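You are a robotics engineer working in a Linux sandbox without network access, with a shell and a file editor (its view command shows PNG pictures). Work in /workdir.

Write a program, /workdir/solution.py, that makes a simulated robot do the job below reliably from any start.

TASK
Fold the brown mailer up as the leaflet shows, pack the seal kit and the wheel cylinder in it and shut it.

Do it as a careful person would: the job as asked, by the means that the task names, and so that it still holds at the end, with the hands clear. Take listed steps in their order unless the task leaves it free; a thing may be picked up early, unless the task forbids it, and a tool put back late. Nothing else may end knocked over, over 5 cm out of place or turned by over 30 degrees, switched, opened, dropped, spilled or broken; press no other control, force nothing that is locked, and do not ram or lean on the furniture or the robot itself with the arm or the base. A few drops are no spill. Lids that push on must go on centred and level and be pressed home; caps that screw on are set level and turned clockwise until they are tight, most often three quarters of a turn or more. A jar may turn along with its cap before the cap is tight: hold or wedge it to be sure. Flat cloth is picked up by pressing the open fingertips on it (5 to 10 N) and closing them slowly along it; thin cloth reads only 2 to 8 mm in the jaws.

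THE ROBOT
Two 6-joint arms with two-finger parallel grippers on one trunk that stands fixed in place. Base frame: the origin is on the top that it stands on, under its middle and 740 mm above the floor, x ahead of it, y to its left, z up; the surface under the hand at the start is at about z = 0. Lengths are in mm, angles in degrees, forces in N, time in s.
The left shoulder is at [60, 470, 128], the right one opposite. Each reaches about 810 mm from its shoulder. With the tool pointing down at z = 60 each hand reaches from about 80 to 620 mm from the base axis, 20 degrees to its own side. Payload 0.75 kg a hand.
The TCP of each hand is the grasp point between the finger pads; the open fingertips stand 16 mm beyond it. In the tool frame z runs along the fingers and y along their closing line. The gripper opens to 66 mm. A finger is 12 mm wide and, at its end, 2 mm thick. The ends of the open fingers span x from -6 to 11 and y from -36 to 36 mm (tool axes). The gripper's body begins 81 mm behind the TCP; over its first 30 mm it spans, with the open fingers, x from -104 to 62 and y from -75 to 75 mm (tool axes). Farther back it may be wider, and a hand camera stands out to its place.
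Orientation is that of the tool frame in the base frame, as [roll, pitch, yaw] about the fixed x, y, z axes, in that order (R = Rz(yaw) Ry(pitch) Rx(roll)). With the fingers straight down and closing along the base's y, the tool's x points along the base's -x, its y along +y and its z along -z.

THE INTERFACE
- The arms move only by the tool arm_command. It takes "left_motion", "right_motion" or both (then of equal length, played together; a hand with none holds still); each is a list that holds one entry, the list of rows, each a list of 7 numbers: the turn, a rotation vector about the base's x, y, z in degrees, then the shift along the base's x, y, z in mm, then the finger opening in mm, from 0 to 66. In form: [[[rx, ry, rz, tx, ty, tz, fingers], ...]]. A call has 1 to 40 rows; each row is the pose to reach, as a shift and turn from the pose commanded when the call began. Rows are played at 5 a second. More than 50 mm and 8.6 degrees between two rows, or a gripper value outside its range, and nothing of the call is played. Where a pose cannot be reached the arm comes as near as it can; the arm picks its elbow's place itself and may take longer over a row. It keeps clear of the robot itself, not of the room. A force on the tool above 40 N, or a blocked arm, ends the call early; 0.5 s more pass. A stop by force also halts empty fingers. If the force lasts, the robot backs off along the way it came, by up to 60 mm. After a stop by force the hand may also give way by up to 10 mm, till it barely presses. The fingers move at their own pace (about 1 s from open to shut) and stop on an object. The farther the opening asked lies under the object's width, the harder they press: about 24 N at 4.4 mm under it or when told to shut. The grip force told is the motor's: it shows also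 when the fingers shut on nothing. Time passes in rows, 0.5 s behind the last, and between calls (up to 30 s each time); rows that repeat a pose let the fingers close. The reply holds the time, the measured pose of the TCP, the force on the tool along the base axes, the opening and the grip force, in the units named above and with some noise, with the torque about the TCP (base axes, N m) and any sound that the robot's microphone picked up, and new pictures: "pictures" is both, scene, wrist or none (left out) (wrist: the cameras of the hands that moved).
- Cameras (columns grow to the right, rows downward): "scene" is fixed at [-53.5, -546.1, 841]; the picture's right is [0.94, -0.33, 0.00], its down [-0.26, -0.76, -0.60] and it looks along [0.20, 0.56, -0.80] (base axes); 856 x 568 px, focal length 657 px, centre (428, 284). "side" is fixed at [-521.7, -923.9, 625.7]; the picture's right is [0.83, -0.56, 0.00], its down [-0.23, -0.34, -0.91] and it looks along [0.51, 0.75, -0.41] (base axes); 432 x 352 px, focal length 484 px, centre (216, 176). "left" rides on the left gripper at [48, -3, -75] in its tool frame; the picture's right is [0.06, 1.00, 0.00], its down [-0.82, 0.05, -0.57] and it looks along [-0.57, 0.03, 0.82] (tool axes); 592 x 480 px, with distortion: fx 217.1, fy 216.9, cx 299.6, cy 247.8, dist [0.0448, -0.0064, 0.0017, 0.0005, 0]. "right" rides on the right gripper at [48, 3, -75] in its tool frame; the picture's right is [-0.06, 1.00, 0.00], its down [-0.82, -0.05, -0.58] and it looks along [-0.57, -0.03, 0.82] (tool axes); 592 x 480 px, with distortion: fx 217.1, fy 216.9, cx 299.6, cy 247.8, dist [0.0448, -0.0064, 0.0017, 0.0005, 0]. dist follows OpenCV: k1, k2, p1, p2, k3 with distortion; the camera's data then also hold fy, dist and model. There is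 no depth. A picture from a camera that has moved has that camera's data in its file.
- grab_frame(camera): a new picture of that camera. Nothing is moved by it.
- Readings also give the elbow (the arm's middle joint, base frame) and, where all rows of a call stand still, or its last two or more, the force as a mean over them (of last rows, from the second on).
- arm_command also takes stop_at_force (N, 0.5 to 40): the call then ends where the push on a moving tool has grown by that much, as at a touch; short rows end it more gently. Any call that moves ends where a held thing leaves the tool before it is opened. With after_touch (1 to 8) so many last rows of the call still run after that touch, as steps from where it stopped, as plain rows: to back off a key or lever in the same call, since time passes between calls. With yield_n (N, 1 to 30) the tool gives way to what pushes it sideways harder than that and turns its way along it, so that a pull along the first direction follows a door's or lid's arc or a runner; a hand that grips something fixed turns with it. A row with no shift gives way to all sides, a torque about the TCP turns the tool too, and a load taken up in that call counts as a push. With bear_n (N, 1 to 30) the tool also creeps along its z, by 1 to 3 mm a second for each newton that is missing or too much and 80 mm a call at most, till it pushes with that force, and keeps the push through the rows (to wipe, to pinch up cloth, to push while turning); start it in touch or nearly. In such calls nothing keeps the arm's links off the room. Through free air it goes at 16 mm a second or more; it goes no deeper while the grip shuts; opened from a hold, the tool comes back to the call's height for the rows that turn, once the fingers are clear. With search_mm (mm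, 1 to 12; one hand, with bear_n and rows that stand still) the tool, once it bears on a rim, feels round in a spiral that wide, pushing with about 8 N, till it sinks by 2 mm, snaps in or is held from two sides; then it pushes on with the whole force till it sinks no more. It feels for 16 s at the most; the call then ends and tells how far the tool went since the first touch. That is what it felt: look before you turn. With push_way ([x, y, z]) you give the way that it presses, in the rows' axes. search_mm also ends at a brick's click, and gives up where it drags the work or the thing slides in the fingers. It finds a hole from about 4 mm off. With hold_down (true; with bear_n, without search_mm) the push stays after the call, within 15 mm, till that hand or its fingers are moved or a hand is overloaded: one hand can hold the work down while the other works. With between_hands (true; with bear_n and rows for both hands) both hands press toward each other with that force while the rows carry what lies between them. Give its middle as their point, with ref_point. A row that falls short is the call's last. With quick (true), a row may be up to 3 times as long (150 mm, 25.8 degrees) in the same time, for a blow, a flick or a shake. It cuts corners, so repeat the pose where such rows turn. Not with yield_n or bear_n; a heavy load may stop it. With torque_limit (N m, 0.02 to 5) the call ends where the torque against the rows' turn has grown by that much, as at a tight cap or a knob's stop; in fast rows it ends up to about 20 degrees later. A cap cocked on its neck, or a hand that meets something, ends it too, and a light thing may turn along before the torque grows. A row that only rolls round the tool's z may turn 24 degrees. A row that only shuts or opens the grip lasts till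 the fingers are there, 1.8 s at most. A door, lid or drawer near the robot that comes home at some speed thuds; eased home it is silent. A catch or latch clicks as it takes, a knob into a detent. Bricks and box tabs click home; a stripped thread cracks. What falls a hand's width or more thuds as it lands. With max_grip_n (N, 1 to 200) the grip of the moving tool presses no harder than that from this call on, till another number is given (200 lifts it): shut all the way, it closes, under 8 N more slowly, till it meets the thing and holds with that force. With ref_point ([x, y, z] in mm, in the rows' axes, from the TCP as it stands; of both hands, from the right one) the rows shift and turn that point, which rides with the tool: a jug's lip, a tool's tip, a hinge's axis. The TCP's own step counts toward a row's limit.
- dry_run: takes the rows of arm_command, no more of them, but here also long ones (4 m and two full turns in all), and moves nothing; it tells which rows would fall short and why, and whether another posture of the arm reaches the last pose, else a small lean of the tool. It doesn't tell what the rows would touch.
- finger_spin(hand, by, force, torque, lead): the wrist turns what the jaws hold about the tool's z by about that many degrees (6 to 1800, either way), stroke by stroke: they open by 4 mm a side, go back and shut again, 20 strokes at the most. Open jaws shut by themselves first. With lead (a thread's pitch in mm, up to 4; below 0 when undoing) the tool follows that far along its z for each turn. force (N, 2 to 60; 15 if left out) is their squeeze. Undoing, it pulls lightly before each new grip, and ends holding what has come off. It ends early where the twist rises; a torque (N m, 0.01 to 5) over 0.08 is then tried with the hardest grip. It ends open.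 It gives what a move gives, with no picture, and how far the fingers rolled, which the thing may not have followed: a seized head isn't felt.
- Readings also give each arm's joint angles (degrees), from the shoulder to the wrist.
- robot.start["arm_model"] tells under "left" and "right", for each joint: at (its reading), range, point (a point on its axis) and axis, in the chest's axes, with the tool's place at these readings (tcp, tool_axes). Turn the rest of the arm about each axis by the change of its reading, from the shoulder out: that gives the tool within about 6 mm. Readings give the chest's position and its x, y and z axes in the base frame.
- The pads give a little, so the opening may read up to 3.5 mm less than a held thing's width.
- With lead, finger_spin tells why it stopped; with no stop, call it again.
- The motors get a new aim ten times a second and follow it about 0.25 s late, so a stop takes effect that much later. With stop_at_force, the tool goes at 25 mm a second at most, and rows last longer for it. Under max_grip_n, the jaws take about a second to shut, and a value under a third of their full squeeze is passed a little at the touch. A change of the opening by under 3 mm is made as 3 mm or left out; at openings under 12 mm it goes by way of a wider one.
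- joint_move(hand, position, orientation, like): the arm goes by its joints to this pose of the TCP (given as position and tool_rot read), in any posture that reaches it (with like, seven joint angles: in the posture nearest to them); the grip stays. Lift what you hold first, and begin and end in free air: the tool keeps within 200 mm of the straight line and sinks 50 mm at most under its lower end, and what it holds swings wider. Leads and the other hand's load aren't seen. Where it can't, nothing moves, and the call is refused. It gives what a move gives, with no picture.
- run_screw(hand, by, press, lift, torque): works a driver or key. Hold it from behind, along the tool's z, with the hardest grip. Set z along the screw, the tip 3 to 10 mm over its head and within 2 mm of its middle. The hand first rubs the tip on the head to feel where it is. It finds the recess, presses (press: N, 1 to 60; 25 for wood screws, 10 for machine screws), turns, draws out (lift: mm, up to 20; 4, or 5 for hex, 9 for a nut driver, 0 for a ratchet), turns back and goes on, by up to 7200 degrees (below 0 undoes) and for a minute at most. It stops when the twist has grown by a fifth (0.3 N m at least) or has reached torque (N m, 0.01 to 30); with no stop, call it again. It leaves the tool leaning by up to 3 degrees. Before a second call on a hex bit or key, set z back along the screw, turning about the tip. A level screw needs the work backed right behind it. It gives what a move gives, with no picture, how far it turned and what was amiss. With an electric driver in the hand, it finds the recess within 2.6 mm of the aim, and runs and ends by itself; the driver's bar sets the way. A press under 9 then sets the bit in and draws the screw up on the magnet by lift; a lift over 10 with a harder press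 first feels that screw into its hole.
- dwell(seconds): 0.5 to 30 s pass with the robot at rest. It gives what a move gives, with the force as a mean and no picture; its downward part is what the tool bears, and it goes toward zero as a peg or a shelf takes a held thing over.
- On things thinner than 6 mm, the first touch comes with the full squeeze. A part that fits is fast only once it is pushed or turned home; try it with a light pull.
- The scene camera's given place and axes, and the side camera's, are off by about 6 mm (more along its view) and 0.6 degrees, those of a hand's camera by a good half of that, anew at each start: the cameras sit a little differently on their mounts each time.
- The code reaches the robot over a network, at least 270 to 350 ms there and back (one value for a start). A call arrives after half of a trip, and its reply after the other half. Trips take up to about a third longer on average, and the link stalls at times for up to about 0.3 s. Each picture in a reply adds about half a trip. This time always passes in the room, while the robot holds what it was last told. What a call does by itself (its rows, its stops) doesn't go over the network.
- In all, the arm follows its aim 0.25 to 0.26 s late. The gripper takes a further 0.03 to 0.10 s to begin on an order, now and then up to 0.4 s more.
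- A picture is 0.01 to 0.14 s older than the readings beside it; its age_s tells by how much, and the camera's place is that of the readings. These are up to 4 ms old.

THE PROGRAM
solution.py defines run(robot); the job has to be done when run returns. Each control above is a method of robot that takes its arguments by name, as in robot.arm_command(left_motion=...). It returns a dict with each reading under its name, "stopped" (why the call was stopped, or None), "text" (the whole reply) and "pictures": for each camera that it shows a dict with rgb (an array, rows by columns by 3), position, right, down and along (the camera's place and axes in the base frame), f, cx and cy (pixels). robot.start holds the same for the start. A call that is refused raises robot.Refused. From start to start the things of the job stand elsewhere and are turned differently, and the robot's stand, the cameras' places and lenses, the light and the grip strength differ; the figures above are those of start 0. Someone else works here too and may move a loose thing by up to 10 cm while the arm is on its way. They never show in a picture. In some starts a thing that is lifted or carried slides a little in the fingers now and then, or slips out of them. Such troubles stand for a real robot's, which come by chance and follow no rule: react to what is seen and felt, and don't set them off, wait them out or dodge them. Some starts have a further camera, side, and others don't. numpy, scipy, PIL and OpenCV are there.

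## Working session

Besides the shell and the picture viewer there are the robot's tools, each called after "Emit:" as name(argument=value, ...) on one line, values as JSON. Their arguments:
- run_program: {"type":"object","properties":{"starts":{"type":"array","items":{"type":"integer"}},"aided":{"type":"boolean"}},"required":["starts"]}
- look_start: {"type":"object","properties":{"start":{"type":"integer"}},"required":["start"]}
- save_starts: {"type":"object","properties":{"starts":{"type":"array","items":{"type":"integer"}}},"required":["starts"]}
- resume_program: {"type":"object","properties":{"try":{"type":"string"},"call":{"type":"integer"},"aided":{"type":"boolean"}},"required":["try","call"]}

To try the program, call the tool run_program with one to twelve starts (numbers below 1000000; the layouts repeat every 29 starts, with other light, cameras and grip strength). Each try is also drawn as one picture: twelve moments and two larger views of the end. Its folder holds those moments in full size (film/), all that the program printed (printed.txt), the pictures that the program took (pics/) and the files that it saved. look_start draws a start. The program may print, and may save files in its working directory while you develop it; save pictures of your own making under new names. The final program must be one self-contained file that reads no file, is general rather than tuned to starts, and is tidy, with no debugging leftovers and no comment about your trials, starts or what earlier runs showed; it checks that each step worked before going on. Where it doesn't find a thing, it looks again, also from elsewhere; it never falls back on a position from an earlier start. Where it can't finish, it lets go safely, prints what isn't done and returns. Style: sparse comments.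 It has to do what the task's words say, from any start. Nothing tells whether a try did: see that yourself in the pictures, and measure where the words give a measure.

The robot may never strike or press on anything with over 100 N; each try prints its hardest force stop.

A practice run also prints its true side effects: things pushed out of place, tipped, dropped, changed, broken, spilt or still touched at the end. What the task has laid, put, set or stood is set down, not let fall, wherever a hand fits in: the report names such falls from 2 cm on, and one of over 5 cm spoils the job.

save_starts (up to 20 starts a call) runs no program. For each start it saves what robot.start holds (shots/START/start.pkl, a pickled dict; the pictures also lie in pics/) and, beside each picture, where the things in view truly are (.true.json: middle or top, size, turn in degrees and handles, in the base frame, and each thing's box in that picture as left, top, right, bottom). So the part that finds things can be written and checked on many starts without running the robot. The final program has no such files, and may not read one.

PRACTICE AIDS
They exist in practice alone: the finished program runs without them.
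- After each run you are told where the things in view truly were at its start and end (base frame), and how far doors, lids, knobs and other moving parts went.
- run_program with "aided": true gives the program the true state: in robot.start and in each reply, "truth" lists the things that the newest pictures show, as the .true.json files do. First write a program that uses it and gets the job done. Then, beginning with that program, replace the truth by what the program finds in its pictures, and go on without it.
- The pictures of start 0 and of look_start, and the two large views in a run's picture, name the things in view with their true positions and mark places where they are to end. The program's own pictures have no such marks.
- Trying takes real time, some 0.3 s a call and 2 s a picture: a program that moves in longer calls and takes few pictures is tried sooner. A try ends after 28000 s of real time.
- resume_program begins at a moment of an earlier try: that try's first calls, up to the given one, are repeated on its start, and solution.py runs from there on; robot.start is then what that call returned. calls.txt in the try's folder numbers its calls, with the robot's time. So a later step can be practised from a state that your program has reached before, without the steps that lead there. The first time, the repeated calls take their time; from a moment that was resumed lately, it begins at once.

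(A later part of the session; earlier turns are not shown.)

```bash
cd /workdir; wc -l dev/*.py *.py *.sh
```

```text
    94 dev/act.py
   159 dev/arm.py
    35 dev/box.py
    12 dev/c.py
    30 dev/cal4.py
    49 dev/chk.py
    70 dev/dbg.py
    13 dev/e10.py
    15 dev/ed.py
    12 dev/geo.py
   314 dev/job.py
    15 dev/lay.py
    71 dev/lib0.py
    72 dev/plan.py
   178 dev/see.py
     8 dev/t1.py
    14 dev/t2.py
    30 dev/t3.py
    10 dev/tab.py
    21 dev/util.py
    24 dev/vt.py
     6 dev/x1.py
    17 dev/x2.py
    83 mock.py
     8 rs.py
   863 solution.py
    28 v.py
    14 a.sh
     3 b.sh
     3 l.sh
  2271 total
```

```bash
cd /workdir; cat dev/geo.py dev/box.py dev/arm.py
```

```text
import copy, itertools
import numpy as np, cv2
from scipy.spatial.transform import Rotation as Rot
A = lambda *v: np.array(v, float)
UP = A(0, 0, 1)
def unit(v):
    v = np.asarray(v, float); return v / np.maximum(np.linalg.norm(v, axis=-1, keepdims=True), 1e-9)
def rpy(v): return Rot.from_euler('xyz', v, degrees=True).as_matrix()
def rotv(v): return cv2.Rodrigues(np.radians(np.asarray(v, float)))[0]
def logr(R): return Rot.from_matrix(R).as_rotvec(degrees=True)
def Rz(a): return rotv([0, 0, a])
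def grid(*axes): return np.array(list(itertools.product(*axes)), float)
def mirrored(half): return half + [(u, -v) for u, v in half[::-1] if v]
def panels():
    """name: (parent, point on the crease, way in which the flat panel points, outline)"""
    P = dict(base=(None, (0, 0), (1, 0), mirrored([(-51.5, 88.2), (51.5, 88.2)])),
             front=('base', (-51.5, 0), (-1, 0), mirrored([(-106, 0), (-109, 7.4), (-116.6, 10.5), (-116.6, 85), (-51.5, 85)])),
             back=('base', (51.5, 0), (1, 0), mirrored([(51.5, 85), (116.5, 85)])),
             lid=('back', (116.5, 0), (1, 0), mirrored([(116.5, 77), (216.1, 77)])),
             tuck=('lid', (216.1, 0), (1, 0), mirrored([(216.1, 72.6), (255, 72.4), (263, 70), (268.5, 65.6), (272.3, 60), (274.2, 52)])))
    ear = [(54.5, 85), (58, 132.3), (98.4, 132.3), (113, 106.3), (114.8, 85)]
    wing = [(120, 77), (124.5, 97.7), (131.8, 108.4), (141, 118), (150.7, 126), (160.3, 132.8), (189.5, 132.9), (209, 77)]
    band = lambda w0, v0, w1, v1: [(-w0, v0), (-w1, v1), (w1, v1), (w0, v0)]
    for s, n in ((1, 'L'), (-1, 'R')):
        for name, parent, v, poly in (('fear', 'front', 85, [(-u, v) for u, v in ear]), ('bear', 'back', 85, ear), ('wing', 'lid', 77, wing),
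                                      ('outer', 'base', 88.2, band(52.9, 88.2, 52.9, 153.2)), ('top', 'outer' + n, 153.2, band(48.7, 153.2, 48.7, 160)),
                                      ('inner', 'top' + n, 160, band(48.7, 160, 45.7, 223))):
            P[name + n] = (parent, (0, s * v), (0, s), [(u, s * v) for u, v in poly])
    return P
PANELS = panels()
class Mailer:
    """Pose and crease angles. Its frame: origin under the middle of the floor, u toward the lid, v to the left."""
    def __init__(s):
        s.p, s.yaw, s.angle = np.zeros(3), 0., dict.fromkeys(PANELS, 0.)
    def at(s, *p): return s.p + Rz(s.yaw) @ A(*p)
    def way(s, *p): return Rz(s.yaw) @ A(*p)
    def local(s, p): return (p - s.p) @ Rz(s.yaw)
    def aim(s, heading, tilt, roll=0): return aim(heading + s.yaw, tilt, roll)
    def frames(s, **angle):
        F = {}
        for name, (parent, at, out, _) in PANELS.items():
            if parent is None: F[name] = Rz(s.yaw), s.p; continue
            R, t = F[parent]; h = A(*at, 1.5); Q = rotv(A(out[1], -out[0], 0) * angle.get(name, s.angle[name]))
            F[name] = R @ Q, t + R @ (h - Q @ h)
        return F
    def on(s, name, u, v, z=1.5, **angle):
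        R, t = s.frames(**angle)[name]; return R @ A(u, v, z) + t
def frame(z, x):
    z = unit(z); x = unit(np.asarray(x, float) - z * np.dot(x, z))
    return np.column_stack([x, np.cross(z, x), z])
DOWN = frame([0, 0, -1], [-1, 0, 0])
def aim(heading, tilt, roll=0):
    """Fingers lean by tilt from straight down toward heading; at roll 0 they close across that heading."""
    return Rz(heading) @ rotv([0, -tilt, 0]) @ Rz(roll) @ DOWN
JOINTS = [0, 1, 3, 4, 5, 6]
TIP = A(2., 0, 16)
class Kin:
    def __init__(s, m, chest):
        s.q0 = A(*m['at'])[JOINTS]; s.range = np.array(m['range'], float)[JOINTS] + (1.5, -1.5)
        s.axis = [unit(m['axis'][j]) for j in JOINTS]; s.point = [A(*m['point'][j]) + chest for j in JOINTS]
        s.tcp = A(*m['tcp']) + chest
        U, _, V = np.linalg.svd(np.array(m['tool_axes'], float).T); s.tool = U @ V
    def warped(s, e):
        """The same arm with errors in the zeros of its joints, and with its foot shifted and tilted."""
        k = copy.copy(s); Q = rotv(e[9:12]); move = lambda p: Q @ (p - s.point[0]) + s.point[0] + e[6:9]
        k.q0, k.axis, k.point, k.tcp, k.tool = s.q0 - e[:6], [Q @ a for a in s.axis], [move(p) for p in s.point], move(s.tcp), Q @ s.tool
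        return k
    def fk(s, q, full=False):
        R, t, ax, pt = np.eye(3), np.zeros(3), [], []
        for a0, p0, d in zip(s.axis, s.point, q - s.q0):
            a, p = R @ a0, R @ p0 + t; ax.append(a); pt.append(p)
            Q = rotv(a * d); R = Q @ R; t = Q @ (t - p) + p
        p, R = R @ s.tcp + t, R @ s.tool
        if not full: return p, R
        ax, pt = np.array(ax), np.array(pt)
        return p, R, np.r_[np.radians(np.cross(ax, p - pt)).T, ax.T], pt
    def ik(s, p, R, q, turn=3, off=A(0, 0, 0)):
        W = A(1, 1, 1, turn, turn, turn)
        for _ in range(60):
            p1, R1, J, _ = s.fk(q, True); p1 = p1 + R1 @ off
            if off.any(): J[:3] += np.radians(np.cross(J[3:].T, R1 @ off)).T
            e = np.r_[p - p1, np.degrees(cv2.Rodrigues(R @ R1.T)[0].ravel())] * W
            if np.abs(e).max() < .02: break
            pull = (J.T @ (W * e)); J = J * W[:, None] * np.where(pull > 0, q < s.range[:, 1], q > s.range[:, 0]); d = np.linalg.solve(J.T @ J + np.eye(6) * .01, J.T @ e)
            q = np.clip(q + d * min(1, 15 / np.abs(d).max()), *s.range.T)
        return q, np.abs(e).max()
    def solve(s, p, R):
        """Joint angles for a pose with the wrist bent downward, or None."""
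        w = p - R[:, 2] * 200 - s.point[0]; w0 = s.point[4] - s.point[0]
        q1 = s.q0[0] + s.axis[0][2] * ((np.degrees(np.arctan2(w[1], w[0]) - np.arctan2(w0[1], w0[0])) + 180) % 360 - 180)
        for q6 in (0, 120, -120):
            q, err = s.ik(p, R, A(q1, 10, 100, 0, 60, q6))
            if err < 1 and q[4] > 0 and abs(q[3]) < 150: return q
class Hand:
    def __init__(s, bot, name):
        s.bot, s.name = bot, name
        s.real = s.kin = Kin(bot.last['arm_model'][name], A(0, 0, round(bot.last['chest position'][2])))
        s.way = np.zeros(6); s.bias = np.zeros(6)
        s.drag = A(.22, 1., .45, .12, .18, .05); s.doubt = np.array([np.diag([.1, (.35 * f) ** 2]) for f in s.drag]); s.learnt = s.q()
        s.aim = s.q(); s.cmd = s.kin.fk(s.aim + s.lead(s.aim))
        s.grip = float(np.clip(round(s.width()), 0, 66))
    def get(s, k): return np.array(s.bot.last[s.name + '_' + k], float)
    def width(s): return float(s.get('gripper_width'))
    def read(s): return s.get('position'), rpy(s.get('tool_rot'))
    def q(s):
        q = s.get('joint angles')[JOINTS]; p, R, J, _ = s.kin.fk(q, True); J = J[:3]
        return q + J.T @ np.linalg.solve(J @ J.T + np.eye(3) * .3, s.get('position') - p)
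    def true(s): return s.real.fk(s.q())
    def tip(s, off=TIP):
        p, R = s.true(); return p + R @ off
    def lead(s, q):
        """How far the command has to run ahead of each joint: sag under the arm's weight and friction."""
        r = s.stretch(q)
        return A(0, -.55 * r, -.45, 0, -.05, 0) + s.drag * s.way * A(1, .35 + .75 * r, 1, 1, 1, 1) + s.bias
    def stretch(s, q):
        pt = s.kin.fk(q, True)[3]; return np.linalg.norm(pt[4, :2] - pt[0, :2]) / 450
    def learn(s):
        """Takes what the joints still lack, at rest in free air, into the estimates of sag and friction."""
        q = s.q(); miss = s.aim - q; moved = np.abs(q - s.learnt).max()
        for j, w in enumerate(s.way * A(1, .35 + .75 * s.stretch(q), 1, 1, 1, 1)):
            P = s.doubt[j] + np.diag([.02 + min(moved, 40) * .002, .0005]); H = A(1, w); K = P @ H / (H @ P @ H)
            s.bias[j] += K[0] * miss[j]; s.drag[j] = np.clip(s.drag[j] + K[1] * miss[j], 0, 2); s.doubt[j] = P - np.outer(K, H @ P)
        s.aim = s.learnt = q
    def rebase(s):
        s.cmd = s.read(); s.aim = s.q(); s.way = np.zeros(6); s.bias = np.zeros(6)
    def sunk(s, by): s.cmd = s.cmd[0] + by, s.cmd[1]
    def aimed(s, off=TIP):
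        p, R = s.real.fk(s.aim); return p + R @ off, R
    def rows(s, way, speed, turn, off):
        p, R = s.aimed(off); q = s.aim; g = s.grip; out = []
        for w in way:
            w = (*w, None, None)
            p1 = p if w[0] is None else np.asarray(w[0], float); R1 = R if w[1] is None else w[1]; g1 = g if w[2] is None else w[2]
            d = logr(R1 @ R.T)
            n = max(1, int(np.ceil(max(np.linalg.norm(p1 - p) / speed, np.linalg.norm(d) / turn) - 1e-3)))
            for k in range(1, n + 1):
                Rk = rotv(d * k / n) @ R; pk = p + (p1 - p) * k / n
                q, err = s.real.ik(pk - Rk @ off, Rk, q)
                if err > 1: log('UNREACHABLE', s.name, pk, q, err); q = s.real.ik(pk, Rk, q, .6, off)[0]
                out.append((q, g + (g1 - g) * k / n))
            p, R, g = p1, R1, g1
        return out
    def swing(s, p, R, grip, off=TIP):
        """Rows to a pose far off: the point goes straight, the wrist turns the way its joints allow."""
        q0, q1 = s.aim, s.real.solve(p - R @ off, R); p0 = s.aimed(off)[0]
        if q1 is None or abs(q1 - q0)[3:].max() < 60: return [(p, R, grip)]
        Rs = [s.real.fk(q0 + (q1 - q0) * t)[1] for t in np.linspace(0, 1, 9)]
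        return [(p0 + (p - p0) * k / 8, Rs[k], grip) for k in range(1, 9)]
    def play(s, rows):
        p0, R0 = s.cmd; out = []
        for q, s.grip in rows:
            s.way = np.clip(s.way + (q - s.aim) / .08, -1, 1); s.aim = q
            p, R = s.kin.fk(q + s.lead(q)); step, turn = p - s.cmd[0], logr(R @ s.cmd[1].T)
            k = 1 / max(1, np.linalg.norm(step) / 49, np.linalg.norm(turn) / 8.5)
            s.cmd = p, R = s.cmd[0] + k * step, rotv(k * turn) @ s.cmd[1]
            out.append([*map(float, logr(R @ R0.T)), *map(float, p - p0), float(s.grip)])
        return [out]
class Blocked(Exception):
    """A move met something."""
class Failed(Exception):
    """A step cannot be done."""
DOWNWARD = dict(push_way=[0, 0, -1])
class Bot:
    def __init__(s, robot):
        s.r = robot; s.last = robot.start; s.box = Mailer(); s.holds = {}
        s.L, s.R = s.hands = Hand(s, 'left'), Hand(s, 'right')
    def call(s, name, **a):
        r = getattr(s.r, name)(**a)
        if 'left_position' in r: s.last = r
        return r
    def go(s, ways, speed=30, turn=6.5, hold=1, off=TIP, **kw):
        """Moves hands through waypoints (place, orientation, opening). It goes on after a stop that was not their fault."""
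        rows = {h: h.rows(w, speed, turn, off) for h, w in ways.items()}; n = max(len(v) for v in rows.values()) + hold; i = stops = 0
        for v in rows.values(): v += [v[-1]] * (n - len(v))
        while i < n:
            r = s.call('arm_command', **{h.name + '_motion': h.play(v[i:i + 40]) for h, v in rows.items()}, **kw)
            if not r['stopped']:
                for h in ways:
                    if h.name + ' hand out of reach' in r['text']: h.rebase()
                i += 40; continue
            stops += 1; guilty = [h for h in s.hands if '(%s hand)' % h.name in r['text'] and 'left the tool' not in r['stopped']]
            for h in s.hands: h.rebase()
            for h in list(s.holds):
                tag, force = s.holds.pop(h)
                if h not in ways: s.press([h], force * (.85 if h in guilty else 1), tag)
            if stops > 2 or any(h in ways for h in guilty): raise Blocked
            i += int(np.argmin(sum(np.array([np.abs(q - h.aim).max() for q, _ in v[i:i + 40]]) for h, v in rows.items())))
        return r
    def press(s, hands, force, tag):
        """Bears down on the work, and keeps doing so."""
        for f in force * A(1, .8, .6):
            try: s.go({h: [(None,)] for h in hands}, hold=7, bear_n=float(f), **DOWNWARD); break
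            except Blocked: continue
        s.holds.update(dict.fromkeys(hands, (tag, f)))
    def holding(s, h, tag): return s.holds.get(h, (None,))[0] == tag
    def settle(s, goals, off=TIP, tol=1., n=3):
        for _ in range(n):
            bad = {h: [g] for h, g in goals.items() if np.linalg.norm(h.tip(off) - g[0]) > tol}
            for h in goals: h.learn()
            if not bad: break
            s.go(bad, off=off)
    def resync(s, h):
        """Sets the commanded pose anew, in free air, after pressing has shifted it."""
        s.holds.pop(h, None); h.cmd = p, R = h.kin.fk(h.aim + h.lead(h.aim))
        try: s.call('joint_move', hand=h.name, position=[*map(float, p)], orientation=[*map(float, Rot.from_matrix(R).as_euler('xyz', degrees=True))])
        except s.r.Refused: log('REFUSED'); h.cmd = h.kin.fk(h.q() + h.lead(h.aim)); h.aim = h.q()
```

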